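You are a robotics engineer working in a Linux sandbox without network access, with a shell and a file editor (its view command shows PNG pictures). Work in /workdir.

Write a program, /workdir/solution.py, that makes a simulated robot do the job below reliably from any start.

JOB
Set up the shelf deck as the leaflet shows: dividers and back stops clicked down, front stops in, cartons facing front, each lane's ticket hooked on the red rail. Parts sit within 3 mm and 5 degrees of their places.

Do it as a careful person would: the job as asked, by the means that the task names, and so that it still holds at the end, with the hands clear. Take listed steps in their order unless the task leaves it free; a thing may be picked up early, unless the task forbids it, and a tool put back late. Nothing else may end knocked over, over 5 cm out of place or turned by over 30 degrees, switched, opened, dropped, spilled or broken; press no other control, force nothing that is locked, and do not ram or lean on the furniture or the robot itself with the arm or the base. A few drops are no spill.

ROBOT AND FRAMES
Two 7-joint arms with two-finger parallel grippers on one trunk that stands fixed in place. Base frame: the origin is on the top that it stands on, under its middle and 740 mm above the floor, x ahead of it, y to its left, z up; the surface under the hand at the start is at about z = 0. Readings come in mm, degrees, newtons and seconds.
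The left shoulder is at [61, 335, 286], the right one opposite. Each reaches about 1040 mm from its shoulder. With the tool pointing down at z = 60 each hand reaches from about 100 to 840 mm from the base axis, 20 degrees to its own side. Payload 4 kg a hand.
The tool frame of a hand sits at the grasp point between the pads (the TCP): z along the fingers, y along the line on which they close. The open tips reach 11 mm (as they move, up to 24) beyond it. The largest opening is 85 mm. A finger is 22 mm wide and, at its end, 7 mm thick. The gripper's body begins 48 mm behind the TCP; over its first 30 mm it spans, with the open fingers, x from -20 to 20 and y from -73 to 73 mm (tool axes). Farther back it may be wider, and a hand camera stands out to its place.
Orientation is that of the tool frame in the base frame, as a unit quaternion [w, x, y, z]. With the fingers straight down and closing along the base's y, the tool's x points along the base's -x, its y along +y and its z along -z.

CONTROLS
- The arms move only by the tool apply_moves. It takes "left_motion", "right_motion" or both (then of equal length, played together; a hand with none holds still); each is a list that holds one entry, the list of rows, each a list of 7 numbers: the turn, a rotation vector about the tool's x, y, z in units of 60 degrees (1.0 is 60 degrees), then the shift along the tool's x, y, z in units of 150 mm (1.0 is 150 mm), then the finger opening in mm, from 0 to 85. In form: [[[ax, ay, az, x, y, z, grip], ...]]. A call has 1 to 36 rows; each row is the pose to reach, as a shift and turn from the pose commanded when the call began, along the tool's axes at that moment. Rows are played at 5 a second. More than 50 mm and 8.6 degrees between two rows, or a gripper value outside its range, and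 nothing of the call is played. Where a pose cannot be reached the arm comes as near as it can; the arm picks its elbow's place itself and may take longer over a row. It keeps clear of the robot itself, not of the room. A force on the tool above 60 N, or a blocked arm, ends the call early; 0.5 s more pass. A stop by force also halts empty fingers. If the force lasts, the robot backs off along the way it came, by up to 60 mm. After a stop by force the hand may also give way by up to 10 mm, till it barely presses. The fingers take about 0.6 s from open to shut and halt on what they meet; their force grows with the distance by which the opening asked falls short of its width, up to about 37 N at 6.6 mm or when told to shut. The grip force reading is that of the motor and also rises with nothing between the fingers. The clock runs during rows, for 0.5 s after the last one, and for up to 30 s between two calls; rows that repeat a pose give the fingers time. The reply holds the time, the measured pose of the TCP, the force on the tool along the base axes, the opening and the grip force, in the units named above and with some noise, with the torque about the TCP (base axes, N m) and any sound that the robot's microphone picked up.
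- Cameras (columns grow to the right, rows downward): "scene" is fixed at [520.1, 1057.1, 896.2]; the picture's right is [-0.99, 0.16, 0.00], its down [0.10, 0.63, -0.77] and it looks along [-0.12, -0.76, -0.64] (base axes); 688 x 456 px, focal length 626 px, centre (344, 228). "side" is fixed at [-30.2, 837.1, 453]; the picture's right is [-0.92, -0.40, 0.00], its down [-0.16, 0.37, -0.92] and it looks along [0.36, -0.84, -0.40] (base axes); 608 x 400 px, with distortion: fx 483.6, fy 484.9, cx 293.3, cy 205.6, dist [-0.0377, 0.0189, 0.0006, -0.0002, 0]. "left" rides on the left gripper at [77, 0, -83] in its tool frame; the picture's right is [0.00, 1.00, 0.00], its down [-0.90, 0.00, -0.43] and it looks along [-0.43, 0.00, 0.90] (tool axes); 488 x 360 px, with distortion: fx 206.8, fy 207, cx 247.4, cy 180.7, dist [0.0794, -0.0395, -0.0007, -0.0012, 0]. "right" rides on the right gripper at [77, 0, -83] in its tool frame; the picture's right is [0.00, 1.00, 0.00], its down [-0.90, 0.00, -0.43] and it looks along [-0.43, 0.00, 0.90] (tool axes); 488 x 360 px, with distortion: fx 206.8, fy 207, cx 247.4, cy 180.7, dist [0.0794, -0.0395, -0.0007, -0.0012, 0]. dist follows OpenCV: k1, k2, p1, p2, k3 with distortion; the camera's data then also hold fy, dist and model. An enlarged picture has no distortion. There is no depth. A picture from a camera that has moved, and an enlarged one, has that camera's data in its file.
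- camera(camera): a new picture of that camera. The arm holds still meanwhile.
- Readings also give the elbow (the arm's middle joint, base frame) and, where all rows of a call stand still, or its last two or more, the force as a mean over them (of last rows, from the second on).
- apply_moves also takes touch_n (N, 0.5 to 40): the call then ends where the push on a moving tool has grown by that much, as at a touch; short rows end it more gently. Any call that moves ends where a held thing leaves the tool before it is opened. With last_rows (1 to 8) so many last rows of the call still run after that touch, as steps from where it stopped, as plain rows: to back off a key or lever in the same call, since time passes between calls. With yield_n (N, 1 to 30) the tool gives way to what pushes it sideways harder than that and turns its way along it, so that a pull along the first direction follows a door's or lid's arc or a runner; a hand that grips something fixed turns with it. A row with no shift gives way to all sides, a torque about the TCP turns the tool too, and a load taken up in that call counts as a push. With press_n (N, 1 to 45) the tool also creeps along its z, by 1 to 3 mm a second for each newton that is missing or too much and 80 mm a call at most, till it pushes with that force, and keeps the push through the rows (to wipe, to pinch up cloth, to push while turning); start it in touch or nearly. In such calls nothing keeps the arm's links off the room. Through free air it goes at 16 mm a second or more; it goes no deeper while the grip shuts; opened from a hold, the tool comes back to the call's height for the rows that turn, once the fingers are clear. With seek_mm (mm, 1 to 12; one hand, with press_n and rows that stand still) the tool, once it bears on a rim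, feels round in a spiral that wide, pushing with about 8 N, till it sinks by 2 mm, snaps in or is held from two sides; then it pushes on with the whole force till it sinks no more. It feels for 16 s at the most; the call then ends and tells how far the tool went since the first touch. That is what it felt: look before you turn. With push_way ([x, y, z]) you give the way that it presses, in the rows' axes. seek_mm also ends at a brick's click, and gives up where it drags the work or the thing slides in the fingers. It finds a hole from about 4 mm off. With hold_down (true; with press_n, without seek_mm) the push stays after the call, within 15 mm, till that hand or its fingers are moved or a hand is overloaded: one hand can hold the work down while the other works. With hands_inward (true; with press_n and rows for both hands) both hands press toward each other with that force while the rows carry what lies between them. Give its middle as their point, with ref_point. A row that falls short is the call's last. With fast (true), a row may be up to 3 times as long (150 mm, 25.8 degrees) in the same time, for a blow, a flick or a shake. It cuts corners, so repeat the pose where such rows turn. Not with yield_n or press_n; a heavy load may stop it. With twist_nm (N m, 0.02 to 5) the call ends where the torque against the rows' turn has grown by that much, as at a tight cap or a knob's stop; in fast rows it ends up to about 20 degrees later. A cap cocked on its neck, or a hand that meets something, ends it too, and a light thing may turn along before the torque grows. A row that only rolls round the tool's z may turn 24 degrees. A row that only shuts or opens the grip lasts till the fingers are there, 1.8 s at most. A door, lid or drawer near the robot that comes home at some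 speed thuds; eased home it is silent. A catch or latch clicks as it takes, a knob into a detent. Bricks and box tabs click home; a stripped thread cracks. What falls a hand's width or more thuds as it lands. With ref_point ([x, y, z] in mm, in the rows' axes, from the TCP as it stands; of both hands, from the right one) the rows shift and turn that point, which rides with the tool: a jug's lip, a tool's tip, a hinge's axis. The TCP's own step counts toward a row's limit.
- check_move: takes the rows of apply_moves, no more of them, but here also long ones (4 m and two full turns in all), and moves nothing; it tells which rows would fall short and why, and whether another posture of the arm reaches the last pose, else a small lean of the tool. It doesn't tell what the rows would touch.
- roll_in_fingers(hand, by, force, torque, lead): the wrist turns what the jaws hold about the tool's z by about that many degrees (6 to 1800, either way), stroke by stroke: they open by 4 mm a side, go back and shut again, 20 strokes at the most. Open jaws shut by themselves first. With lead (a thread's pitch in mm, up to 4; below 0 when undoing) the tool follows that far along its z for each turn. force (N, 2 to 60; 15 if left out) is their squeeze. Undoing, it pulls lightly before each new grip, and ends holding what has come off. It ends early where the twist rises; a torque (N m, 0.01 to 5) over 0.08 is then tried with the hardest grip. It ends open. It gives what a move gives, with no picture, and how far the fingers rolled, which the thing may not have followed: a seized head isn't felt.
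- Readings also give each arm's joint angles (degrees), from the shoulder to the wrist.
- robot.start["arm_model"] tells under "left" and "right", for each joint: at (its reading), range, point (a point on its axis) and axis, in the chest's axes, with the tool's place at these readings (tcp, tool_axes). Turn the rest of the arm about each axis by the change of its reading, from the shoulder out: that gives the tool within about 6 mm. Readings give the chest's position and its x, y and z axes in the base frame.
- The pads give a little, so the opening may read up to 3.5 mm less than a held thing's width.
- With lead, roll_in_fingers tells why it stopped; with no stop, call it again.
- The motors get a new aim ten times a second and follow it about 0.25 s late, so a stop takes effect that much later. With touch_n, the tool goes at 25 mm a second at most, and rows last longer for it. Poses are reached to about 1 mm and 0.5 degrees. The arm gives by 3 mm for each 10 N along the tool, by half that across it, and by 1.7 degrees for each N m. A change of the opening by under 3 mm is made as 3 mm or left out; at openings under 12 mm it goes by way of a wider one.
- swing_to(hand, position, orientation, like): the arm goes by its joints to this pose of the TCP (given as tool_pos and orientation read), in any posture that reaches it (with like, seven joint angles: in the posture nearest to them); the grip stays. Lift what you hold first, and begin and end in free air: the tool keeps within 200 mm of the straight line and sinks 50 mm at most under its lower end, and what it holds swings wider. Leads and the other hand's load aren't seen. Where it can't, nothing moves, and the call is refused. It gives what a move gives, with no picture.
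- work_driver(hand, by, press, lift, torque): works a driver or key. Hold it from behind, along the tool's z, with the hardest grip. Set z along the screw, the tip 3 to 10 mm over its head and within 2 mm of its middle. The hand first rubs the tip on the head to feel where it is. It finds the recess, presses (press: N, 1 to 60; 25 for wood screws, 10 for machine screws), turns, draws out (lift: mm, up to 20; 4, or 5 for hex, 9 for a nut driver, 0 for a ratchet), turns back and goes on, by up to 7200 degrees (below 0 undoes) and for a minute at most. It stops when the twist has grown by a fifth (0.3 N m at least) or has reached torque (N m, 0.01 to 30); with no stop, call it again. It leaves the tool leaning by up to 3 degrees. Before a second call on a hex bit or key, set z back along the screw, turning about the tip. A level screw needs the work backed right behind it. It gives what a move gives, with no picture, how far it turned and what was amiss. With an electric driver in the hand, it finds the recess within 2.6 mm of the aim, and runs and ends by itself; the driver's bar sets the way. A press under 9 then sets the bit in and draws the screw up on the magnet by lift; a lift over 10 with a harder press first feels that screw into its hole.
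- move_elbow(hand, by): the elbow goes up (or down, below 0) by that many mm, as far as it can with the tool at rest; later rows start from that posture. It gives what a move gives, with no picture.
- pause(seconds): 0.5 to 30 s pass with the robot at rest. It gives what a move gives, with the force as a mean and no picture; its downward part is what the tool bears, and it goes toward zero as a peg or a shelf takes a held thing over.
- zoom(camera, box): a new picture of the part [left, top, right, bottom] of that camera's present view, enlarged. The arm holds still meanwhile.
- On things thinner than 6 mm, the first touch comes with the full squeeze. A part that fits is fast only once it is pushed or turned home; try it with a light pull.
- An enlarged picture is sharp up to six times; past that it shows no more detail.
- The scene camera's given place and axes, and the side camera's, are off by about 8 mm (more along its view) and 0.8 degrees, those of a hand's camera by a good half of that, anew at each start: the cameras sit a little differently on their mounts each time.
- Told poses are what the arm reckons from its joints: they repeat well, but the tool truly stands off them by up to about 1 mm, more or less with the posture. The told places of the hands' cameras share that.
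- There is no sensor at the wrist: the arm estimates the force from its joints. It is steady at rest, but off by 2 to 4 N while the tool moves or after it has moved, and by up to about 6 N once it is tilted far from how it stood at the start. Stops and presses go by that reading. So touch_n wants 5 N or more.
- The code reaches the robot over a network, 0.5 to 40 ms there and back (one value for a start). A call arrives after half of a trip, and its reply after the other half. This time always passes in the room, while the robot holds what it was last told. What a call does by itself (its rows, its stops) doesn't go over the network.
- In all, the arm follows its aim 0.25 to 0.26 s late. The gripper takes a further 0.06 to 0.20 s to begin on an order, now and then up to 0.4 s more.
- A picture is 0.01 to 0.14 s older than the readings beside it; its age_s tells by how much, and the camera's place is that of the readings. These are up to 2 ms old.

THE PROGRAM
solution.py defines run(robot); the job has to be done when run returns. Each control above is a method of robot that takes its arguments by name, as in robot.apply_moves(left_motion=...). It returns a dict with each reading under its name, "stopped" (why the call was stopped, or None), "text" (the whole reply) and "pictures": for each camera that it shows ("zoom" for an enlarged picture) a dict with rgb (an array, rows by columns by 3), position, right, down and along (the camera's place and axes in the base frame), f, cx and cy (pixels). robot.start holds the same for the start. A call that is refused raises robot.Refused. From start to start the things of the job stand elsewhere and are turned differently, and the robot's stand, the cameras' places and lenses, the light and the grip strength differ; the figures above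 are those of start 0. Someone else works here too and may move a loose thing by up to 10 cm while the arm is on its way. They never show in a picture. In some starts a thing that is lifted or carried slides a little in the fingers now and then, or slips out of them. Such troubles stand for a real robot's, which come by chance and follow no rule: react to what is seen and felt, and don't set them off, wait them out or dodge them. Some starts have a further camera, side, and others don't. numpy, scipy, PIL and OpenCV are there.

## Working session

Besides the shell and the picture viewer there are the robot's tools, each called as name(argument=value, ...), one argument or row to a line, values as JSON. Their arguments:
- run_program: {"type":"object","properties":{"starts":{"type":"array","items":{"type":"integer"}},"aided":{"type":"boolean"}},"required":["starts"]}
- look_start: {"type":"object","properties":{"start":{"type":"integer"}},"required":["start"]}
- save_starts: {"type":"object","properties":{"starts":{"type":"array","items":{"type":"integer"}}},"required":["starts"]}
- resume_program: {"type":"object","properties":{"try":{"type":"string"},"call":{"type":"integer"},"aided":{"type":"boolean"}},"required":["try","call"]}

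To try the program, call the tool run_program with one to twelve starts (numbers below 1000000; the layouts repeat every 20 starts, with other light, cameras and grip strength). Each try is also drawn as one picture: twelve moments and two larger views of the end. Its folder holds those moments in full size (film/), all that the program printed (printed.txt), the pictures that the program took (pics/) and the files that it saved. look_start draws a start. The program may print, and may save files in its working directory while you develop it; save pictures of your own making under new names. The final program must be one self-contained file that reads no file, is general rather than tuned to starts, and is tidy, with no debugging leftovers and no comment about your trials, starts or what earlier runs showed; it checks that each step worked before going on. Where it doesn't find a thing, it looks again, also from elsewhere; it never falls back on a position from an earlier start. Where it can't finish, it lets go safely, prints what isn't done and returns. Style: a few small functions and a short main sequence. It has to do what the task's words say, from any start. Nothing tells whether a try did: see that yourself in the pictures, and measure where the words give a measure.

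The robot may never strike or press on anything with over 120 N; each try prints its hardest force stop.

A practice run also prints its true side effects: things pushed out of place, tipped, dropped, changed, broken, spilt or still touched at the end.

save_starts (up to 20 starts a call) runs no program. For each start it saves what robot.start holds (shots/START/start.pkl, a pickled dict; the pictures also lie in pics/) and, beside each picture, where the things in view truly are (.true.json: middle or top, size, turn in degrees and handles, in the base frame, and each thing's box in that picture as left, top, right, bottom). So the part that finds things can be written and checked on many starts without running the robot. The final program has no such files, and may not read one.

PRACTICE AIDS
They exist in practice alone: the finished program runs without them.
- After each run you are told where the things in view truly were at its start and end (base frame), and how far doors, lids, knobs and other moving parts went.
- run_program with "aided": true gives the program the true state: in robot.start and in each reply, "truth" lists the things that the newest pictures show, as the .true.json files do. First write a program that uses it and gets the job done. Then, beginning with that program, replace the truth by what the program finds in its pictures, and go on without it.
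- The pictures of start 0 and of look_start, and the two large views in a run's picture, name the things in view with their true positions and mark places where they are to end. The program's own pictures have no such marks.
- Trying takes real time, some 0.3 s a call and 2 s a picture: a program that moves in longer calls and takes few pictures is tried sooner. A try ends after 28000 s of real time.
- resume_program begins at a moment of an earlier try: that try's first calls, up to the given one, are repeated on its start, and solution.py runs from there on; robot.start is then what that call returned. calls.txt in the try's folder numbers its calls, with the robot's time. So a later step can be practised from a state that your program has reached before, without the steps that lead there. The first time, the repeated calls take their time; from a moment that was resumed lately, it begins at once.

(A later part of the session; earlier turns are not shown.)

```bash
cd /workdir; cat dev/src/40_arm* dev/src/50_survey*
```

```text
# ---------------------------------------------------------------- arms

DOWN = pose(pitch=180)
UPPER_ARM, FOREARM, WRIST = 421.0, 314.0, 310.0
ELBOW_UP = [0, 0, 0, 105, 0, 75, 0]


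class Failed(Exception):
    """A step did not work."""


class Blocked(Failed):
    """No grasp does for a part as things stand."""


class Stuck(Failed):
    """An arm was held up on its way."""


class Unseen(Failed):
    """A thing is nowhere to be seen."""


class Missing(Failed):
    """A thing is not where it was thought to be."""

    def __init__(self, thing):
        super().__init__(f"a {thing.kind.name} is not where it was")
        self.thing = thing


def lean_and_turn(T):
    """A tool's lean from straight down, as a rotation vector, and its turn about its own axis."""
    axis = np.array([T[1, 2], -T[0, 2], 0])
    lean = np.degrees(np.arctan2(np.linalg.norm(axis), -T[2, 2])) * axis / (np.linalg.norm(axis) + 1e-12)
    return lean, heading(twist(np.r_[0, 0, 0, -lean]) @ T @ DOWN)


class Arm:
    def __init__(self, robot, name):
        self.robot, self.name, self.side = robot, name, 1 if name == "left" else -1
        self.other = self.load = self.grasp = None
        self.mishaps = []           # tool poses at which something went wrong
        self.shift = np.eye(4)      # from the pose that the arm tells to the one that it has
        self.read(robot.start)
        self.shoulder = np.add(robot.start["chest position"], robot.start["arm_model"][name]["point"][1])
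        self.rest = pose(340, 400 * self.side, 330, 180) @ DOWN
        self.aside = pose(300, 700 * self.side, 350, 180 + 45 * self.side) @ DOWN
        self.grip, self.mount, self.lens = 85.0, np.eye(4), robot.start["pictures"][name]
        self.eye = inverse(self.tool) @ camera_pose(self.lens)

    def read(self, reply):
        told = pose(*reply[self.name + "_tool_pos"])
        told[:3, :3] = Rotation.from_quat(np.roll(reply[self.name + "_orientation"], -1)).as_matrix()
        self.gap, self.squeeze = reply[self.name + "_finger_gap"], reply[self.name + "_gripper_force"]
        self.roll = -self.side * reply[self.name + "_joint angles"][6]
        self.joints, self.elbow, self.force = reply[self.name + "_joint angles"], reply[self.name + "_elbow"], reply[self.name + "_ft_force"]  #DEV
        self.locate(self.shift @ told)

    def locate(self, tool):
        self.tool = tool
        if self.load:
            self.load.pose = tool @ inverse(self.grasp.pose)

    def correct(self, error):
        self.shift = error @ self.shift
        self.locate(error @ self.tool)

    def bodies(self, T=None):
        """The hand, and what it holds, with the tool at a pose."""
        T = self.tool if T is None else T
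        hand = [(hand_shape(round(max(self.gap, self.grip))), T)]
        return hand + [(self.load.shape, T @ inverse(self.grasp.pose))] if self.load else hand

    def strain(self, T):
        """How awkward a pose is for this arm with its elbow up; endless where it is out of reach."""
        x, y, z = spine = (T[:3, 3] - np.outer([120, 220, WRIST], T[:3, 2])).T
        distance = np.linalg.norm(spine[:, -1] - self.shoulder)
        column = np.hypot(x - self.shoulder[0], abs(y) - abs(self.shoulder[1]))[z < 420].min(initial=999)
        trunk = np.hypot(x - 25 + z / 4, y).min()
        bend, roll = self.wrist(T)
        if not (255 < distance < 715 and 12 < bend < 112 and abs(roll) < 165 and column > 122 and trunk > 75):
            return np.inf
        excess = [(self.side * roll - 100) / 40, (-self.side * roll - 60) / 40, (bend - 90) / 15, (30 - bend) / 12,
                  (300 - distance) / 30, (distance - 620) / 60, (-self.side * T[1, 3] - 50) / 150,
                  (160 - column) / 20, (130 - trunk) / 25]
        return (np.maximum(excess, 0) ** 2).sum()

    def risk(self, T):
        """The cost of a pose near those at which something went wrong; endless after two mishaps like it."""
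        angles = [offset(mishap, T)[1] for mishap in self.mishaps if np.linalg.norm((mishap - T)[:2, 3]) < 40]
        alike = sum(angle < 25 for angle in angles)
        return 8 * alike + 4 * len(angles) if alike < 2 else np.inf

    def wrist(self, T):
        """The wrist's bend, and its roll from the middle of its range, with the elbow up."""
        reach = T[:3, 3] - WRIST * T[:3, 2] - self.shoulder
        distance = np.linalg.norm(reach)
        out = reach / distance
        up = np.array([0, 0, 1]) - out * out[2]
        cosine = min(max((distance ** 2 + FOREARM ** 2 - UPPER_ARM ** 2) / (2 * distance * FOREARM), -1), 1)
        x, y, z = (cosine * out - np.sqrt(1 - cosine ** 2) * up / np.linalg.norm(up)) @ T[:3, :3]
        return np.degrees([np.arctan2(np.hypot(x, y), z), np.arctan2(y, x)])

    def line(self, A, B, step=40.0):
        """Poses from A to B. The tool turns the way round that keeps the wrist off its stop."""
        (lean0, turn0), (lean1, turn1) = lean_and_turn(A), lean_and_turn(B)
        options = []
        for turn in (turn1 - turn0) % 360 - np.array([0, 360]):
            shift, angle = B[:3, 3] - A[:3, 3], abs(turn) + np.linalg.norm(lean1 - lean0)
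            count = int(max(np.linalg.norm(shift) / step, angle / 7.5)) + 1
            poses = [twist(np.r_[A[:3, 3] + t * shift, lean0 + t * (lean1 - lean0)]) @ pose(yaw=turn0 + t * turn) @ DOWN
                     for t in np.arange(count + 1) / count]
            if abs(turn) < 20:
                return poses[1:]
            rolls = np.unwrap([self.roll] + [self.wrist(T)[1] for T in poses], period=360)
            options.append((abs(rolls[-1]) > 180, abs(turn), poses[1:]))
        return min(options, key=lambda option: option[:2])[2]

    def motion(self, poses):
        scale = np.array([150, 150, 150, 60, 60, 60])
        rows = [[*np.roll(untwist(inverse(self.tool) @ T) / scale, 3).tolist(), float(self.grip)] for T in poses]
        return {self.name + "_motion": [rows]}

    def can_follow(self, poses):
        some = poses[::-len(poses) // 30][::-1]
        return self.name + " hand would fall short" not in self.robot.check_move(**self.motion(some))

    def holds(self):
        return self.squeeze > 3 and self.gap > 1.5

    def follow(self, reply):
        """Take in the readings of both arms, and notice if a hand has lost its load."""
        for arm in (self.other, self):
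            arm.read(reply)
        for arm in (self.other, self):
            if arm.load and not arm.holds():
                fallen, self.load, self.other.load = arm.load, None, None
                note("  SLIPPED", arm.tool, arm.gap, arm.squeeze)  #DEV
                raise Missing(fallen)
        return reply

    def play(self, poses, **options):
        """Move through poses, in as many calls as they need. Returns the last reply."""
        for k in range(0, len(poses), 35):
            rows = poses[k:k + 35]
            reply = self.follow(self.robot.apply_moves(**self.motion(rows + rows[-1:]), **options))
            if options and reply["stopped"]:
                break
            if reply["stopped"] or offset(self.tool, rows[-1])[0] > 25:
                note("  HELD", reply["text"][:400])  #DEV
                self.mishaps.append(poses[-1])
                raise Stuck(f"the {self.name} arm was held up")
        return reply

    def move(self, target, step=40.0, **options):
        return self.play(self.line(self.tool, target, step), **options)

    def fingers(self, opening):
        self.grip = opening
        self.play([self.tool] * 2)

    def press(self, force, **options):
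        """Push straight down with a force, and tell whether something clicked."""
        reply = self.play([self.tool] * 2, press_n=force, push_way=(-self.tool[2, :3]).tolist(), **options)
        return any(sound in str(reply.get("heard")) for sound in ("snap", "click"))

    def swing_to_rest(self):
        """Go to the pose of rest by the joints, which brings the elbow up."""
        if self.tool[2, 3] < self.rest[2, 3] - 20:
            self.move(raised(self.tool, self.rest[2, 3] - self.tool[2, 3]))
        turn = np.roll(Rotation.from_matrix(self.rest[:3, :3]).as_quat(), 1)
        with contextlib.suppress(self.robot.Refused):
            self.follow(self.robot.swing_to(hand=self.name, position=self.rest[:3, 3].tolist(), orientation=turn.tolist(), like=ELBOW_UP))

    def viewpoint(self, point, azimuth, tilt, distance):
        """The tool's pose for a look at a point, tilted from straight down toward an azimuth."""
        return pose(*point, yaw=azimuth) @ pose(pitch=-tilt) @ pose(yaw=90, roll=180) @ pose(z=-distance) @ inverse(self.eye)

    def faces(self, point):
        """Whether a point lies before the camera, and near enough to be measured."""
        x, y, z = apply(inverse(self.tool @ self.eye), point)
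        return np.hypot(x, y) < 1.2 * z and np.linalg.norm([x, y, z]) < 520

    def look(self, points=None, margin=0.0):
        """A whole picture, or one enlarged to some points with a margin in mm."""
        if points is None:
            return View(self.robot.camera(camera=self.name)["pictures"][self.name], self)
        lens, size = self.lens, np.array(self.lens["rgb"].shape[1::-1])
        q = apply(inverse(self.tool @ self.eye @ self.mount), points)
        q[:, 2] = np.maximum(q[:, 2], np.maximum(np.hypot(q[:, 0], q[:, 1]) / 1.5, 20))
        K = np.array([[lens["f"], 0, lens["cx"]], [0, lens.get("fy", lens["f"]), lens["cy"]], [0, 0, 1]])
        uv = cv2.projectPoints(q, np.zeros(3), np.zeros(3), K, np.array(lens.get("dist", [0.0] * 5)))[0].reshape(-1, 2)
        low, high = uv.min(0).clip(0, size), uv.max(0).clip(0, size)
        half = size / 2 * np.clip(((high - low + 2 * margin * lens["f"] / q[:, 2].mean()) / size).max(), 1 / 6, 1)
        middle = np.clip((low + high) / 2, half, size - half)
        reply = self.robot.zoom(camera=self.name, box=[int(v) for v in (*(middle - half), *(middle + half))])
        return View(reply["pictures"]["zoom"], self)
# ---------------------------------------------------------------- finding the things

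# Places of the tool (x, y, z, turn) for looking round, in the deck's frame, and whether the deck is in full view.
LOOKOUTS = {"left": [(-20, 50, 300, 0, True), (60, -30, 220, 90, True), (20, 130, 280, 180, True), (-20, 0, 220, 270, True),
                     (10, 330, 280, 250, False), (30, 290, 280, 100, False)],
            "right": [(70, -340, 300, 110, False), (60, -30, 220, 90, True), (20, -130, 280, 180, True), (-70, -240, 300, -160, False),
                      (150, -220, 300, -90, False), (-20, 0, 220, -90, True), (0, -130, 280, -10, True), (100, -300, 300, -40, False)]}
UPRIGHT = [np.eye(4)]
LANE_COLOURS = ("pink", "green", "blue")


def surroundings(point, radius):
    return point[0] - radius, point[0] + radius, point[1] - radius, point[1] + radius


def spot_deck(views, point, radius):
    """The deck's pose near a point, or None."""
    if views:
        guesses = edge_guesses(DECK, views[:3], surroundings(point, radius), UPRIGHT, range(-32, 33, 4), 8)
        for merit, T in candidates(DECK, *guesses, views, 2, sigma=(10, 10, 10, 1, 1, 5), reach=8):
            note("deck", merit, T)  #DEV
            if merit > 0.3:
                return pose(*T[:2, 3], yaw=heading(T))


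def find_deck(scene, arm):
    for x, y in ((330, 120), (400, -80), (450, 300), (520, 100)):
        if get_to(scene, arm, pose(x, y, 300) @ DOWN) and (T := spot_deck([arm.look()], (x, y), 180)) is not None:
            return scene.add(DECKS, T)
    raise Failed("the deck is not in sight")


def calibrate(arm, views, deck):
    """Work out how a hand's camera sits on its mount from views all round the deck. Returns the deck's pose."""
    def errors(x, edges):
        return [e.errors(deck @ twist(x[6:]), e.view.told @ twist(x[:6])) for e in edges]

    x = np.zeros(12)
    for radius, step in ((20, 4), (8, 2), (0, 2)):
        edges, T = [], deck @ twist(x[6:])
        for view in views:
            near = np.arange(-radius, radius + 1, step)
            poses = spread_over(T[0, 3] + near, T[1, 3] + near, [heading(T)])
            best = poses[edge_scores(DECK, poses, view, step).argmax()]
            edges.append(Edges(DECK, fit(DECK, best, [view], (10, 10, 10, 1, 1, 1), 1.5 * step)[0], view, 0.7))
        for spread in (10, 2, 0.3):
            x = solve(lambda v: np.concatenate(errors(v, edges)), x, (6, 6, 6, 0.6, 0.6, 0.6, 20, 20, 0.3, 0.05, 0.05, 3), spread)
        arm.mount = twist(x[:6])
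    misses = [np.median(np.abs(e)) if len(e) else np.inf for e in errors(x, edges)]
    note("mount", arm.name, x[:6], deck @ twist(x[6:]), misses)  #DEV
    if sum(miss < 0.4 for miss in misses) < 3:
        raise Failed(f"the views of the {arm.name} camera do not agree")
    return deck @ twist(x[6:])


def look_round(scene, arm):
    """Whole views of the work from many sides, taken with a camera that is calibrated on the way."""
    views, close = [], []
    for x, y, z, turn, sees_deck in LOOKOUTS[arm.name]:
        if go(scene, arm, scene.deck.pose @ pose(x, y, z, turn) @ DOWN):
            views.append(arm.look())
            if sees_deck:
                close.append(arm.look(scene.deck.corners, 25))
    scene.deck.pose = calibrate(arm, close, scene.deck.pose)
    return views


def look_about(scene, point, radius, turn=0):
    """Whole views of a place from several sides, and views enlarged to a radius round it."""
    wholes, zooms = [], []
    for tilt, arm in itertools.product((25, 45), [arm for arm in scene.nearest_first(point) if not arm.load]):
        spots = [arm.viewpoint(point, azimuth + turn, tilt, 250 + radius / 2) for azimuth in range(0, 360, 60)]
        spots = [T for T in spots if arm.strain(T) < 8 and gap_between(hand_shape(85), T, scene.bodies(), 15) >= 15]
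        for T in sorted(spots, key=lambda T: arm.wrist(T)[1]):
            if len(wholes) < 5 and get_to(scene, arm, T):
                wholes.append(arm.look())
                zooms.append(arm.look([point], radius))
    return wholes, zooms


def leaflet_options(views, area, known):
    """The leaflet's merit and pose. Its panels look much alike, so it is tried all along the line on which it stands."""
    sigma, middle = (10, 10, 0, 0, 0, 3), pose(np.mean(area[:2]), np.mean(area[2:]))
    guesses = edge_guesses(LEAFLET, best_views(LEAFLET, middle, views, 3), area, UPRIGHT, range(-25, 26, 3), 10)
    for _, T in candidates(LEAFLET, *guesses, views, 3, known, sigma, 10)[:1]:
        for reach in (8, 5):
            close, poses = best_views(LEAFLET, T, views, 6), T @ spread_over([0], range(-210, 211, 3), [0])
            scores = np.mean([edge_scores(LEAFLET, poses, view, 3, 200) for view in close], axis=0)
            T, quality = fit(LEAFLET, poses[scores.argmax()], close, sigma, reach, known)
        yield quality * np.sqrt(scores.max()), T


def spot(kind, colour, count, views, area, rests, known):
    """The poses of up to so many things of a kind, other than the known ones."""
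    found = []
    if kind is LEAFLETS:
        options = leaflet_options(views, area, known)
    elif colour is None:
        options = candidates(kind.shape, *edge_guesses(kind.shape, views[:4], area, rests, range(0, 360, 10), 4), views, 8, known)
    else:
        options = candidates(kind.shape, *colour_guesses(kind.shape, colour, views, area, rests, known), views, 2 * count + 3, known)
    for merit, T in options:
        inside = apply(T, kind.shape.probes[0])
        apart = all((shape.distance(apply(inverse(U), inside)) < 3 * (shape is kind.shape)).mean() < 0.25 for shape, U in known)
        note("   option", kind.name, colour, merit, T, apart) if apart else None  #DEV
        if apart and merit > 0.3 and len(found) < count:
            found.append(T)
            known.append((kind.shape, T))
    return found


def find(scene, kind, colour, count, views, area, rests):
    """Add so many things of a kind to the scene. Where the views don't show them, look again from elsewhere."""
    found = []
    for attempt in range(3):
        found += [scene.add(kind, T, colour) for T in spot(kind, colour, count - len(found), views, area, rests, scene.bodies())]
        if len(found) == count:
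            return found
        x0, x1, y0, y1 = area
        for y in np.linspace(y0, y1, 2 * round((y1 - y0) / 400) + 1)[1::2] if attempt < 2 else ():
            views += look_about(scene, ((x0 + x1) / 2, y, 30), 150 - 80 * attempt, 30 * attempt)[0]
    raise Failed(f"a {kind.name} is not in sight")


def face_front(scene, thing, views):
    """Flip a thing's frame to agree with its print in these and earlier views. Returns how sure that is."""
    poses = [thing.pose @ flip for flip in thing.kind.flips]
    if thing.proof is None:
        thing.proof = np.array([0.05 * T[0, 0] + 0.3 * T[2, 2] for T in poses])
    thing.proof += [print_match(thing, T, views, scene.bodies(thing)) for T in poses]
    best = thing.proof.argmax()
    thing.pose, thing.proof = poses[best], thing.proof[np.arange(len(poses)) ^ best]
    note("   print", thing.kind.name, thing.colour, thing.pose, best, thing.proof)  #DEV
    return thing.proof[0] - thing.proof[1:].max()


def make_sure_of_front(scene, thing, views):
    """Tell a thing's front from its back, with closer looks where the views leave that in doubt."""
    sure = face_front(scene, thing, views)
    for arm, turn in itertools.product(scene.nearest_first(thing.middle), (0, 180, 35, -35, 145, -145)):
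        T = arm.viewpoint(thing.middle, heading(thing.pose) + turn, 42, 330)
        if sure < 0.4 and not arm.load and arm.strain(T) < 5 and get_to(scene, arm, T):
            sure = face_front(scene, thing, [arm.look(thing.corners, 15)])


def lane_order(view, leaflet, others):
    """The colours of the lanes from left to right in the leaflet's pictures of the cartons, or None if unclear."""
    y, z = (a.ravel() for a in np.meshgrid(np.arange(-50, 50), np.arange(105, 163)))
    orders = set()
    for panel in (0, -135):
        points = apply(leaflet @ LEAFLET_FACE, np.c_[0 * y, y + panel, z])
        seen = view.shows(points, others)
        if seen.mean() > 0.8:
            tints = view.lookup(view.log, points[seen]) @ TINTS[:, 1:]
            tints -= np.median(tints, axis=0)
            masks = {c: (np.abs(tints - COLOURS[c][0][1:]) < 1.8 * np.array(COLOURS[c][1][1:])).all(1) for c in LANE_COLOURS}
            note("   panel", panel, [(c, m.sum(), np.median(y[seen][m])) for c, m in masks.items()])  #DEV
            if min(mask.sum() for mask in masks.values()) > 40:
                orders.add(tuple(sorted(masks, key=lambda c: -np.median(y[seen][masks[c]]))))
    return orders.pop() if len(orders) == 1 else None


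def read_leaflet(scene, leaflet):
    panels = apply(leaflet.pose @ LEAFLET_FACE, box(0, 0, -190, 55, 100, 170))
    for arm, turn in itertools.product(scene.arms, (10, -10, 25)):
        if get_to(scene, arm, arm.viewpoint(panels.mean(0), heading(leaflet.pose) + turn, 45, 380)):
            order = lane_order(arm.look(panels, 40), leaflet.pose, scene.bodies(leaflet))
            if order:
                return order
    raise Failed("the leaflet cannot be read")


def take_stock(scene, views):
    """Find the leaflet, the racks and all the parts."""
    x, y = scene.deck.pose[:2, 3]
    table = x - 300, x + 340, y - 480, y + 480
    find(scene, LEAFLETS, None, 1, views, (x + 120, x + 330, y - 250, y + 250), UPRIGHT)
    for colour in LANE_COLOURS:
        find(scene, CARTONS, colour, 2, views, table, UPRIGHT)
    find(scene, DIVIDERS, "grey", 4, views, table, UPRIGHT)
    find(scene, BACK_STOPS, "black", 3, views, table, UPRIGHT + [pose(z=20, pitch=-90)])
    rack, = find(scene, SLOT_RACKS, "wood", 1, views, table, UPRIGHT)
    for along in (-78, 0, 78):
        scene.add(FRONT_STOPS, rack.pose @ pose(0, along, RIDING_HEIGHTS[FRONT_STOPS]))
    rack, = find(scene, HOOK_RACKS, "wood", 1, views, table, UPRIGHT)
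    hooked = [pose(z=RIDING_HEIGHTS[TICKETS])]
    tickets = [find(scene, TICKETS, c, 1, views, surroundings(rack.middle, 130), hooked)[0] for c in LANE_COLOURS]
    rack.pose = pose(*np.mean([t.middle for t in tickets], axis=0)[:2], yaw=heading(tickets[0].pose))


def survey(scene):
    """Find everything, and return the colours of the lanes from left to right."""
    scene.things = []
    for arm in sorted(scene.arms, key=lambda arm: -abs(arm.tool[1, 3])):
        arm.mount = np.eye(4)
        arm.swing_to_rest()
    scene.deck = find_deck(scene, scene.left)
    views = look_round(scene, scene.left)
    park(scene, scene.left)
    views += look_round(scene, scene.right)
    park(scene, scene.right)
    take_stock(scene, views)
    for thing in scene.things:
        if thing.kind.prints:
            make_sure_of_front(scene, thing, views)
    return read_leaflet(scene, scene.things[1])


def survey_until_done(scene):
    for _ in range(2):
        with contextlib.suppress(Failed):
            return survey(scene)
        note("TROUBLE survey")  #DEV
        untangle(scene)
    return survey(scene)
```

```bash
cd /workdir; cat dev/src/55_recover* dev/src/60_plan*; cat dev/drops.py
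```

```text
# ---------------------------------------------------------------- finding things again

FREELY = (3, 3, 3, 5, 5, 5)


def check_parts(scene, views):
    """Count as lost the parts that some views should show clearly, and don't."""
    for part in [t for t in scene.things if t.kind.grasps and (t.seat is None or t.kind.prints)]:
        points, others = apply(part.pose, part.shape.points), scene.bodies(part)
        clear = [view for view in views if view.shows(points, others).mean() > 0.6][:4]
        if len(clear) > 1 and part not in [arm.load for arm in scene.arms]:
            quality = fit(part.shape, part.pose, clear, (2, 2, 0.5, 1, 1, 2), 3, others, pose(*part.middle))[1]
            note("   check", part.kind.name, part.middle, quality, len(clear))  #DEV
            if quality < 0.3:
                scene.lose(part)


def follow_rack(scene, part, views):
    """If the rack that a part rode on is no longer where it was, find it, and with it all its riders."""
    for rack in [t for t in scene.things if t.kind is RACKS.get(part.kind)]:
        riders = [t for t in scene.things + [part] if gap_between(t.shape, t.pose, [(rack.shape, rack.pose)], 3) < 3]
        others = scene.bodies(*riders)
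        if part in riders and fit(rack.shape, rack.pose, best_views(rack.shape, rack.pose, views, 3), ON_TOP, 3, others)[1] < 0.35:
            for T in spot(rack.kind, rack.colour, 1, views, surroundings(rack.middle, 130), UPRIGHT, others):
                shift = min((T, T @ HALF_TURN), key=lambda U: offset(U, rack.pose)[1]) @ inverse(rack.pose)
                note("MOVED rack", shift)  #DEV
                for thing in riders:
                    thing.pose = shift @ thing.pose


def judge(part, T, wholes, zooms, known):
    """Fit a part from a guess at its pose. Returns how well the views bear that out, and the pose."""
    shape, views = part.shape, best_views(part.shape, T, zooms + wholes, 5)
    T, quality = fit(shape, T, views, FREELY, 3, known, T @ pose(*shape.middle))
    inside = apply(T, shape.probes[0])
    depths = np.min([inside[:, 2]] + [other.distance(apply(inverse(U), inside)) for other, U in known], axis=0)
    if (depths < -1).mean() > 0.35 or gap_between(shape, T, known, apply(T, shape.corners)[:, 2].min()) > 6:
        return 0.0, T
    merit = quality * np.mean([edge_scores(shape, T[None], view, 1.5)[0] for view in views])
    if part.colour not in (None, "grey"):
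        merit *= min(1.0, 0.2 + 2 * np.mean([view.lookup(view.likeness(part.colour), inside) for view in wholes]))
    return merit, T


def likely_poses(scene, part, guesses, point, radius, wholes, zooms):
    """Poses at different places that a lost part may have, with their merits; the best come first."""
    shape, known = part.shape, scene.bodies()
    wholes, zooms = ([view.without(known) for view in views] for views in (wholes, zooms))
    views, area = (wholes, surroundings(point, 2 * radius)) if part.colour else (zooms, surroundings(point, radius))
    rests = resting_poses(shape) + [pose(z=z) for kind, z in RIDING_HEIGHTS.items() if kind is part.kind]
    guesses = guesses + spot(part.kind, part.colour, 3, views, area, rests, scene.bodies())
    guesses += sharpen(shape, tumbled_guesses(shape, zooms, known, point, radius, max(1.2, radius / 65)), zooms, 6)
    found = []
    for merit, T in sorted((judge(part, T, wholes, zooms, known) for T in guesses), key=lambda pair: -pair[0]):
        if all(np.linalg.norm(apply(T, shape.middle) - apply(U, shape.middle)) > 25 for _, U in found):
            found.append((merit, T))
    turned = [judge(part, found[0][1] @ turn, wholes, zooms, known) for turn in lookalikes(shape)]
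    scores = [merit * (1 + np.tanh(print_match(part, T, zooms, known) / 2) / 2) for merit, T in turned]
    note("   likely", [merit for merit, _ in found], "turned", [merit for merit, _ in turned], scores)  #DEV
    return [turned[np.argmax(scores)]] + found[1:]


def settled(shape, T):
    """A measured pose, made true to the top or the deck if the shape lies flat on it."""
    for rest, level in itertools.product(resting_poses(shape), (0, DECK_TOP)):
        U = pose(yaw=heading(T @ inverse(rest)), z=level) @ rest
        U[:2, 3] += (apply(T, shape.middle) - apply(U, shape.middle))[:2]
        if np.linalg.norm(apply(T, shape.corners) - apply(U, shape.corners), axis=1).max() < 2.2:
            return U
    return T


def sightings(scene, part, point):
    """Poses that a lost part may have near a point, seen from afar and then from close by, with their merits."""
    wholes, zooms = look_about(scene, point, 120)
    stash(scene, part, [v for pair in zip(wholes, zooms) for v in pair])  #DEV
    if len(wholes) > 1:
        follow_rack(scene, part, wholes)
        check_parts(scene, zooms)
        for merit, T in likely_poses(scene, part, [part.pose, part.origin], point, 130, wholes, zooms)[:3]:
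            middle, radius = apply(T, part.shape.middle), np.linalg.norm(part.shape.half) + 20
            wholes, zooms = look_about(scene, middle, radius, 30) if merit > 0.1 else ([], [])
            if len(wholes) > 1:
                stash(scene, dataclasses.replace(part, pose=T), [v for pair in zip(wholes, zooms) for v in pair])  #DEV
                yield likely_poses(scene, part, [T], middle, radius, wholes, zooms)[0]


def search_points(scene, thing):
    """Where a thing was, and then places all round that."""
    ring = [apply(pose(*thing.middle[:2], 20, azimuth), [190, 0, 0]) for azimuth in range(0, 360, 60)]
    return [np.r_[thing.middle[:2], 20]] + sorted(ring, key=lambda point: abs(point[0] - scene.deck.pose[0, 3]))


def find_part_again(scene, part):
    best, T = 0.2, None
    for merit, U in (seen for point in search_points(scene, part) for seen in sightings(scene, part, point)):
        note("  sighting", merit, U)  #DEV
        if merit > best:
            best, T = merit, settled(part.shape, U)
        if best > 0.33:
            break
    if T is None:
        raise Unseen(f"a {part.kind.name} is not in sight")
    note("FOUND AGAIN", part.kind.name, T, best)  #DEV
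    if part.seat is not None and misfit(part.kind, T, scene.deck.pose @ part.seat) > 0.85:
        part.seat = None
    part.pose, part.proof = T, np.eye(len(part.kind.flips) or 1)[0]
    scene.things.append(part)


def find_again(scene, thing):
    """Find a thing that was moved or has fallen."""
    for arm in scene.arms:
        if not arm.load and arm.grip < 85:
            withdraw(scene, arm)
    if thing is not scene.deck:
        return find_part_again(scene, thing)
    for point in search_points(scene, thing):
        if (T := spot_deck(look_about(scene, point, 150)[0], point, 130)) is not None:
            return scene.move_deck(T)
    raise Unseen("the deck is not in sight")
# ---------------------------------------------------------------- choosing a grasp

PICK_SLACK, PUT_SLACK = 10, 5
Plan = collections.namedtuple("Plan", "part arm grasp final_grasp goal")


def backed(tool):
    """Where the last, straight stretch to a grasp begins."""
    return tool @ pose(z=-25)


def cheapest(options, surcharge):
    """Of (cost, option) pairs, the pair that is cheapest with a surcharge which is dear to work out."""
    best = np.inf, None
    for cost, option in sorted(options, key=lambda pair: pair[0]):
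        if cost < best[0] and cost + (extra := surcharge(option)) < best[0]:
            best = cost + extra, option
    return best


def crowding(scene, part, grasp, T, slack):
    """How tight it is for the opened hand round a part at a pose and on its way there; endless where it would touch."""
    tool, hand = T @ grasp.pose, hand_shape(grasp.opening(slack))
    floor = min(apply(tool, shape.corners)[:, 2].min() for shape in (hand, hand_shape(round(grasp.width))))
    if floor < -0.6 or any(gap_between(hand, U, [(part.shape, T)], 1) < 1 for U in (tool, raised(backed(tool), 30))):
        return np.inf
    gap = 12.0
    for U in (tool, backed(tool), raised(tool, 40)):
        gap = gap_between(hand, U, scene.bodies(part) + scene.posts, gap)
    outside = max(0, np.abs(apply(inverse(scene.deck.pose) @ tool, hand_shape(85, False).corners)[:, 1]).max() - 440)
    return 8 * (1 - gap / 12) ** 2 + 5 * max(0, 3 - gap) + 2 * (floor < 3) + outside / 10 if gap > 0.3 else np.inf


def is_buried(scene, part):
    others = [(t.shape, t.pose) for t in scene.loose_parts() if t is not part]
    return any(gap_between(part.shape, raised(part.pose, by), others, 1) <= 0 for by in range(4, 60, 4))


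def within_reach(arm, grasps, T):
    """The grasps by which an arm can take a part at a pose, or bring it there, each with its cost."""
    costs = {}
    for grasp in grasps:
        tool = T @ grasp.pose
        lean = np.degrees(np.arccos(np.clip(-tool[2, 2], -1, 1)))
        if lean < 62:
            strain = (arm.strain(tool) + arm.strain(raised(tool, 110))) / 2
            costs[grasp] = grasp.cost / 2 + (lean / 25) ** 2 + strain + arm.risk(tool)
    return {grasp: cost for grasp, cost in costs.items() if cost < np.inf}


def meeting(scene, giver, grasp, next_grasp):
    """The cost and the part's pose for passing it from one hand to the other."""
    hands = [(hand_shape(g.opening(2 * PICK_SLACK)), g.pose) for g in (grasp, next_grasp)]
    gap = gap_between(*hands[0], hands[1:], 20)
    if gap < 8:
        return np.inf, None
    a, b = grasp.pose[:3, 2], next_grasp.pose[:3, 2]
    level = np.eye(4)
    level[:3, :3] = Rotation.align_vectors([[0, giver.side, 0], [0, 0, -1]], [b - a, a + b + 0.01], [np.inf, 1])[0].as_matrix()
    level[:3, 3] = -level[:3, :3] @ (grasp.pose[:3, 3] + next_grasp.pose[:3, 3]) / 2
    options = []
    for yaw, pitch, roll in itertools.product((-30, 0, 30), (-50, -25, 0, 25), (-15, 0, 15)):
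        T = pose(scene.deck.pose[0, 3] + 40, 0, 270, yaw, pitch, roll) @ level
        strain = sum(arm.strain(U) + arm.risk(U) for arm, U in ((giver, T @ grasp.pose), (giver.other, T @ next_grasp.pose)))
        options.append((strain + (yaw ** 2 + pitch ** 2 + roll ** 2) / 40 ** 2 + (20 - gap) / 3, T))
    return min(options, key=lambda option: option[0])


def plan(scene, parts, places):
    """Choose a part, an arm, a grasp and one of the (cost, pose) places on the deck; and a change of hands if needed."""
    grasps, goals = parts[0].kind.grasps, [(cost, scene.deck.pose @ place) for cost, place in places]
    holder = next((arm for arm in scene.arms if arm.load), None)
    if holder:
        picks = {(holder.load, holder): {holder.grasp: 0.0}} if holder.load in parts else {}
    else:
        picks = {(part, arm): within_reach(arm, grasps, part.pose) for part in parts for arm in scene.arms}
    puts = {(k, arm): within_reach(arm, [arm.grasp] if arm.load else grasps, goal)
            for k, (_, goal) in enumerate(goals) for arm in scene.arms}
    burden = {part: 15 * is_buried(scene, part) for part in parts}
    at_pick = functools.cache(lambda part, grasp: 0 if holder else burden[part] + crowding(scene, part, grasp, part.pose, PICK_SLACK))
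    at_put = functools.cache(lambda part, grasp, k: crowding(scene, part, grasp, goals[k][1], PUT_SLACK))

    def surcharge(p):
        cost = at_pick(p.part, p.grasp)
        if cost < np.inf:
            cost += at_put(p.part, p.final_grasp, p.goal)
        if cost < np.inf and p.final_grasp is not p.grasp:
            cost += meeting(scene, p.arm, p.grasp, p.final_grasp)[0]
        return cost

    total, best = cheapest([(cost + puts[k, arm][grasp] + goals[k][0], Plan(part, arm, grasp, grasp, k))
                            for (part, arm), costs in picks.items() for grasp, cost in costs.items()
                            for k in range(len(goals)) if grasp in puts[k, arm]], surcharge)
    if total > 22:
        passes = [(18 + cost + later + goals[k][0], Plan(part, arm, grasp, final, k))
                  for (part, arm), costs in picks.items() for grasp, cost in costs.items()
                  for k in range(len(goals)) for final, later in puts[k, arm.other].items()
                  if grasp.pose[:3, 2] @ final.pose[:3, 2] < 0.2 and 18 + cost + later < min(total, 50)]
        total, best = min((total, best), cheapest(passes, surcharge), key=lambda pair: pair[0])
    if not best:
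        raise Blocked(f"there is no way to bring the {parts[0].kind.name} to its place")
    note("plan", best.part.kind.name, best.part.colour, best.part.pose, best.arm.name, "total", total, "w", best.grasp.width, "pick", best.part.pose @ best.grasp.pose @ DOWN, "put", goals[best.goal][1] @ best.final_grasp.pose @ DOWN, "HANDOVER" * (best.grasp is not best.final_grasp), "crowd", at_pick(best.part, best.grasp), at_put(best.part, best.final_grasp, best.goal))  #DEV
    return best._replace(goal=places[best.goal][1])


def free_places(scene, part):
    """Places on the bare top, with their costs and in the deck's frame, where a part can be put aside."""
    others = scene.bodies(part) + scene.posts
    radius = np.linalg.norm(part.shape.half[:2])

    def cost(T):
        point = apply(scene.deck.pose @ T, [[0, 0, 10]])
        room = min(shape.nearest(apply(inverse(U), point), radius + 90) for shape, U in others) - radius
        return (90 - room) / 6 + np.linalg.norm(point - part.middle) / 200 + 50 * (room < 10)

    spots = sorted(spread_over(np.arange(-120, 121, 30), np.arange(-360, 361, 30), [0]), key=cost)
    spots = [spots[0], next(T for T in spots if offset(T, spots[0])[0] > 100)]
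    rests = [(0 if rest[2, 2] > 0.99 else 6 + apply(rest, part.shape.middle)[2] / 3, rest) for rest in resting_poses(part.shape)]
    return [(cost(T) + extra, T @ pose(yaw=yaw) @ pose(*-apply(rest, part.shape.middle)[:2]) @ rest)
            for T in spots for extra, rest in sorted(rests, key=lambda pair: pair[0])[:3] for yaw in (0, 90, 180, 270)]


def slides(part, way, others):
    """Shifts along the top that lead a part to where it has most room in a direction, and that room."""
    shifts = [pose(*apply(pose(yaw=way), [length, 0, 0])) for length in range(0, 91, 15)]
    gaps = [0.0, *itertools.takewhile(bool, (gap_between(part.shape, shift @ part.pose, others, 35) for shift in shifts[1:]))]
    return shifts[:np.argmax(gaps) + 1], max(gaps)


def plan_drag(scene, part):
    """An arm, a pose of its shut fingers on a part, and a shift along the top that gives the part more room."""
    others, hand = scene.bodies(part) + scene.posts, hand_shape(0)
    line = part.middle + np.outer(np.arange(0, 60, 0.5), [0, 0, 1])
    top = line[np.flatnonzero(np.r_[True, part.shape.distance(apply(inverse(part.pose), line[1:])) < 0])[-1]]
    options = []
    for way in range(0, 360, 10):
        shifts, room = slides(part, way, others)
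        for arm, lean, turn in itertools.product(scene.arms, (0, 25), range(0, 360, 45)) if room > 4 else ():
            T = pose(*top, yaw=way, pitch=lean) @ pose(z=tip_reach(0), yaw=turn) @ DOWN
            cost = arm.strain(T) + arm.strain(shifts[-1] @ T) + arm.risk(T) + lean / 10 + len(shifts) / 2 - room / 3
            options.append((cost, (arm, T, shifts)))

    def touches(option):
        return np.inf if any(gap_between(hand, shift @ option[1], others, 2) < 2 for shift in option[2]) else 0

    best = cheapest(options, touches)[1]
    if not best:
        raise Blocked(f"there is no way to get at the {part.kind.name}")
    note("DRAG", part.kind.name, best[0].name, best[1] @ DOWN, best[2][-1][:2, 3])  #DEV
    return best[0], part, best[1], best[2][-1]
# practice only: lets parts fall on purpose, to try out the recovery
_RNG = None
_DROP = {"armed": False, "p": 0.3, "seen": set()}
_pick, _play = pick, Arm.play


def pick(scene, arm, part, grasp, onward=None):
    global _RNG
    _pick(scene, arm, part, grasp, onward)
    _RNG = _RNG or np.random.default_rng(int(abs(scene.deck.pose[0, 3]) * 1e4))
    _DROP["armed"] = part not in _DROP["seen"] and _RNG.random() < _DROP["p"]
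    _DROP["seen"].add(part)


def _dropping(self, poses, **options):
    if self.load and _DROP["armed"] and len(poses) > 4:
        _DROP["armed"] = False
        k = int(_RNG.integers(2, 7) if _RNG.random() < 0.6 else _RNG.integers(2, max(3, 0.8 * len(poses))))
        rows = poses[:k + 2][:35]
        motion = self.motion(rows)
        self.grip = max(13, self.grasp.width + 6)
        for row in motion[self.name + "_motion"][0][k - 1:]:
            row[6] = float(self.grip)
        self.read(self.robot.apply_moves(**motion))
        fallen, self.load = self.load, None
        note("DROPPED", fallen.kind.name, fallen.pose)
        raise Missing(fallen)
    return _play(self, poses, **options)


Arm.play = _dropping
```

```bash
cd /workdir; for s in 42 44; do echo == $s; grep -n -B6 -A8 -m1 'TROUBLE a back' runs/027_start$s/log.txt | cut -c1-260; grep 'FOUND AGAIN' runs/027_start$s/log.txt | cut -c1-200; done
```

```text
== 42
172- 638 c239 328.3   go left [340.0 400.0 330.0] 13 [1.20 0.26] [77.7 -12.9] [19.3 -4.1 31.3 105.6 2.40 77.7 11.5] 706.0
173- 639 c240 330.0   unwound left [-1.10 -3.0 12.3 105.1 0.90 77.7 13.2]
174- 643 c242 333.8   go left [331.3 238.1 153.6] 15 [1.42 0.38] [45.0 -63.1] [20.4 13.1 -9.7 125.9 16.1 45.4 61.0] 696.0
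175- 645 c245 333.8   seen 0.93 [-0.84 -0.34 -0.05] 0.56
176- 650 c247 339.9   at [0.78 0.18 -0.00 -0.21 0.15 0.03] [-0.40 1.20 0.80]
177- 652 c249 342.6   grip 0.00 33.6 [-0.30 1.20 0.90]
178: 656 c253 348.3 TROUBLE a back stop is not where it was
179- 658 c255 351.5   go left [295.6 239.7 216.8] 12 [1.05 0.40] [55.4 -157.6] [2.40 0.20 -18.1 124.7 0.10 55.3 159.0] 707.1
180- 661 c259 354.1   go left [323.4 192.3 216.8] 9 [0.79 0.44] [55.9 -92.2] [9.9 6.3 -18.6 118.5 1.90 55.8 90.8] 704.2
181- 664 c263 356.8   go left [378.3 192.8 216.8] 9 [0.41 0.43] [56.3 -36.5] [14.1 11.6 -10.0 111.6 1.70 56.4 35.1] 697.8
182- 667 c267 359.4   go left [405.4 240.5 216.8] 9 [0.34 0.28] [56.8 16.1] [15.8 12.4 1.50 110.3 0.00 56.8 -14.4] 696.7
183- 670 c271 362.0   go left [377.6 287.8 216.8] 9 [0.25 0.55] [55.7 68.3] [17.4 7.9 11.3 116.2 -1.60 55.8 -64.9] 702.0
184- 673 c273 362.0    check back stop [407.8 310.7 37.0] 0.74 4
185- 686 c273 362.0    option back stop black 0.59 [413.4 256.2 0.00 -15.7 0.00 0.00] True
186- 686 c273 362.0    option back stop black 0.28 [403.5 244.5 17.8 0.82 10.4 -90.0] True
 757 c293 394.5 FOUND AGAIN back stop [413.3 256.3 0.00 -16.4 0.00 0.00] 0.77
== 44
180- 664 c256 347.7   go left [340.0 400.0 330.0] 13 [0.81 0.26] [78.0 -12.9] [19.1 -4.0 31.6 105.6 2.20 78.0 11.8] 705.9
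181- 665 c257 349.4   unwound left [0.30 -2.90 13.7 105.1 0.80 77.8 13.0]
182- 668 c259 352.9   go left [500.9 295.0 153.6] 14 [1.35 0.36] [54.0 -71.2] [8.8 28.7 -3.3 99.9 14.0 54.0 70.3] 655.0
183- 671 c262 352.9   seen 0.95 [0.42 -1.09 -0.05] 0.85
184- 675 c264 358.5   at [-0.19 0.24 -0.24 -0.12 -0.13 0.11] [-1.30 1.40 1.00]
185- 678 c266 361.2   grip 0.00 35.8 [-1.30 1.40 1.00]
186: 683 c270 366.9 TROUBLE a back stop is not where it was
187- 685 c272 368.9   go left [494.1 254.3 217.7] 6 [0.86 0.15] [62.4 -110.1] [-2.80 23.8 -17.1 94.7 7.1 62.6 103.9] 672.1
188- 688 c276 371.5   go left [547.1 254.6 217.7] 9 [1.31 0.25] [65.8 -51.3] [6.3 29.0 -2.80 85.0 0.90 65.7 50.9] 654.0
189- 691 c280 374.2   go left [573.4 300.7 217.7] 9 [0.85 0.23] [67.6 4.2] [11.3 31.5 13.7 81.0 -7.7 67.9 3.0] 644.0
190- 694 c284 376.8   go left [546.6 346.5 217.7] 9 [0.80 0.36] [65.1 59.4] [16.2 29.3 28.5 87.4 -14.2 66.5 -45.4] 651.1
191- 697 c288 379.5   go left [493.6 346.2 217.7] 9 [0.47 0.29] [62.2 118.8] [28.1 25.8 43.9 97.3 -18.9 65.1 -98.6] 662.9
192- 701 c290 379.5    check back stop [431.8 236.7 21.0] 0.79 4
193- 715 c290 379.5    option back stop black 0.59 [584.3 310.4 0.00 0.78 0.00 0.00] True
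194- 715 c290 379.5    option back stop black 0.23 [466.2 260.9 23.5 40.5 59.7 180.0] True
 789 c319 416.7 FOUND AGAIN back stop [583.4 311.1 0.00 0.08 0.00 0.00] 0.71
```

```bash
cd /workdir; grep -n '' dev/src/*.py | grep -v '#DEV' | python3 -c "
import sys
n=0
for l in sys.stdin:
    f,k,t=l.rstrip('\n').split(':',2)
    if len(t)>120:
        n+=1; print(f[8:10],k,len(t),t.strip()[:60])
print(n)
"; cat dev/sub.py
```

```text
10 34 125 return np.array(list(itertools.product(*(np.arange(-r, r + 0
10 153 131 if np.linalg.norm(apply(M, shape.middle) - other.middle) < n
10 162 127 middle, turns = pose(*shape.middle), [twist(np.r_[0, 0, 0, v
10 163 121 return [middle @ T @ inverse(middle) for T in turns if np.ab
20 28 128 [apply(LEAFLET_FACE @ pose(pitch=-90), hole(141, 0, 0, *half
20 58 127 + link(14, [(y + 22, tip - 46), (y + 31, tip - 48), (elbow[0
25 24 121 """A face of a part as points, its normal, which of the poin
30 21 125 maps = cv2.initUndistortRectifyMap(lens, np.array(picture["d
30 83 126 cv2.polylines(mask, ends.clip(-999, 1999).round().astype(np.
30 109 126 lines = [(uv[:, None] + e * along[:, None] + s[:, None] * ac
30 110 128 profile = np.mean([cv2.remap(view.log, xy, None, cv2.INTER_L
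30 142 122 """Pull a shape onto the edges in the views. Its pose may ch
30 163 122 maps = [cv2.dilate(strength * np.square(np.square(np.square(
35 11 136 layer += cv2.warpPerspective(image, np.c_[P[:, :2], P[:, 3] 
35 52 152 return sorted(views, key=lambda view: -view.lookup(view.free
35 57 122 poses = np.vstack([spread_over(np.arange(*area[:2], step), n
35 85 130 planes += np.sqrt(strength)[:, None, None] * normals[:, :, N
35 96 129 low, size = np.array([point[0] - radius, point[1] - radius, 
35 112 128 poses[:, :3, :3] = frames(directions[k] * random.choice([-1,
35 125 130 outlines, best = shape.points[::len(shape.points) // 12] @ p
40 174 138 self.follow(self.robot.swing_to(hand=self.name, position=sel
40 178 125 return pose(*point, yaw=azimuth) @ pose(pitch=-tilt) @ pose(
45 21 125 return next((t for t in self.things if t.kind is kind and t.
50 4 124 LOOKOUTS = {"left": [(-20, 50, 300, 0, True), (60, -30, 220,
50 6 135 "right": [(70, -340, 300, 110, False), (60, -30, 220, 90, Tr
50 7 135 (150, -220, 300, -90, False), (-20, 0, 220, -90, True), (0, 
50 47 130 x = solve(lambda v: np.concatenate(errors(v, edges)), x, (6,
50 82 121 """The leaflet's merit and pose. Its panels look much alike,
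50 99 130 options = candidates(kind.shape, *edge_guesses(kind.shape, v
50 101 133 options = candidates(kind.shape, *colour_guesses(kind.shape,
50 104 128 apart = all((shape.distance(apply(inverse(U), inside)) < 3 *
50 116 129 found += [scene.add(kind, T, colour) for T in spot(kind, col
50 156 125 masks = {c: (np.abs(tints - COLOURS[c][0][1:]) < 1.8 * np.ar
55 23 131 if part in riders and fit(rack.shape, rack.pose, best_views(
60 59 127 level[:3, :3] = Rotation.align_vectors([[0, giver.side, 0], 
60 64 125 strain = sum(arm.strain(U) + arm.risk(U) for arm, U in ((giv
60 70 121 """Choose a part, an arm, a grasp and one of the (cost, pose
60 80 134 at_pick = functools.cache(lambda part, grasp: 0 if holder el
60 118 129 rests = [(0 if rest[2, 2] > 0.99 else 6 + apply(rest, part.s
60 126 126 gaps = [0.0, *itertools.takewhile(bool, (gap_between(part.sh
70 23 124 T, quality = refit(frame, deck.pose, views, (3, 3, 0, 0, 0, 
70 42 125 seen = ~np.any([s.hides(apply(inverse(U), points), apply(inv
70 80 122 """Close on a part, gently if it is soft, and tell whether i
70 117 127 T, quality = refit(part.shape, part.pose, [view], (3, 3, 0.3
70 181 126 """Ease a part off its seat and centre it. The fingers sprin
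70 184 122 lift = next((by for by in range(1, 7) if gap_between(wide, r
70 205 121 if offset(arm.tool, hover)[1] > 40 or crowding(scene, part, 
70 249 123 """Measure a part that should sit on the deck. One that has 
90 35 127 gaps = {t: gap_between(t.shape, t.pose, bodies, 60) for t in
90 70 121 """Find what is lost, or try the first step that is still op
50
def sub(p,a,b):
    p='/workdir/dev/src/'+p; s=open(p).read(); assert s.count(a)==1,(p,a,s.count(a)); open(p,'w').write(s.replace(a,b))
def block(p,start,end,new):
    """replace from the line starting with `start` up to (not including) the text `end` (None: end of file)"""
    p='/workdir/dev/src/'+p; s=open(p).read(); assert s.count(start)==1,(p,start,s.count(start)); i=s.index(start)
    j=len(s) if end is None else s.index(end,i+len(start)); open(p,'w').write(s[:i]+new+s[j:])
```

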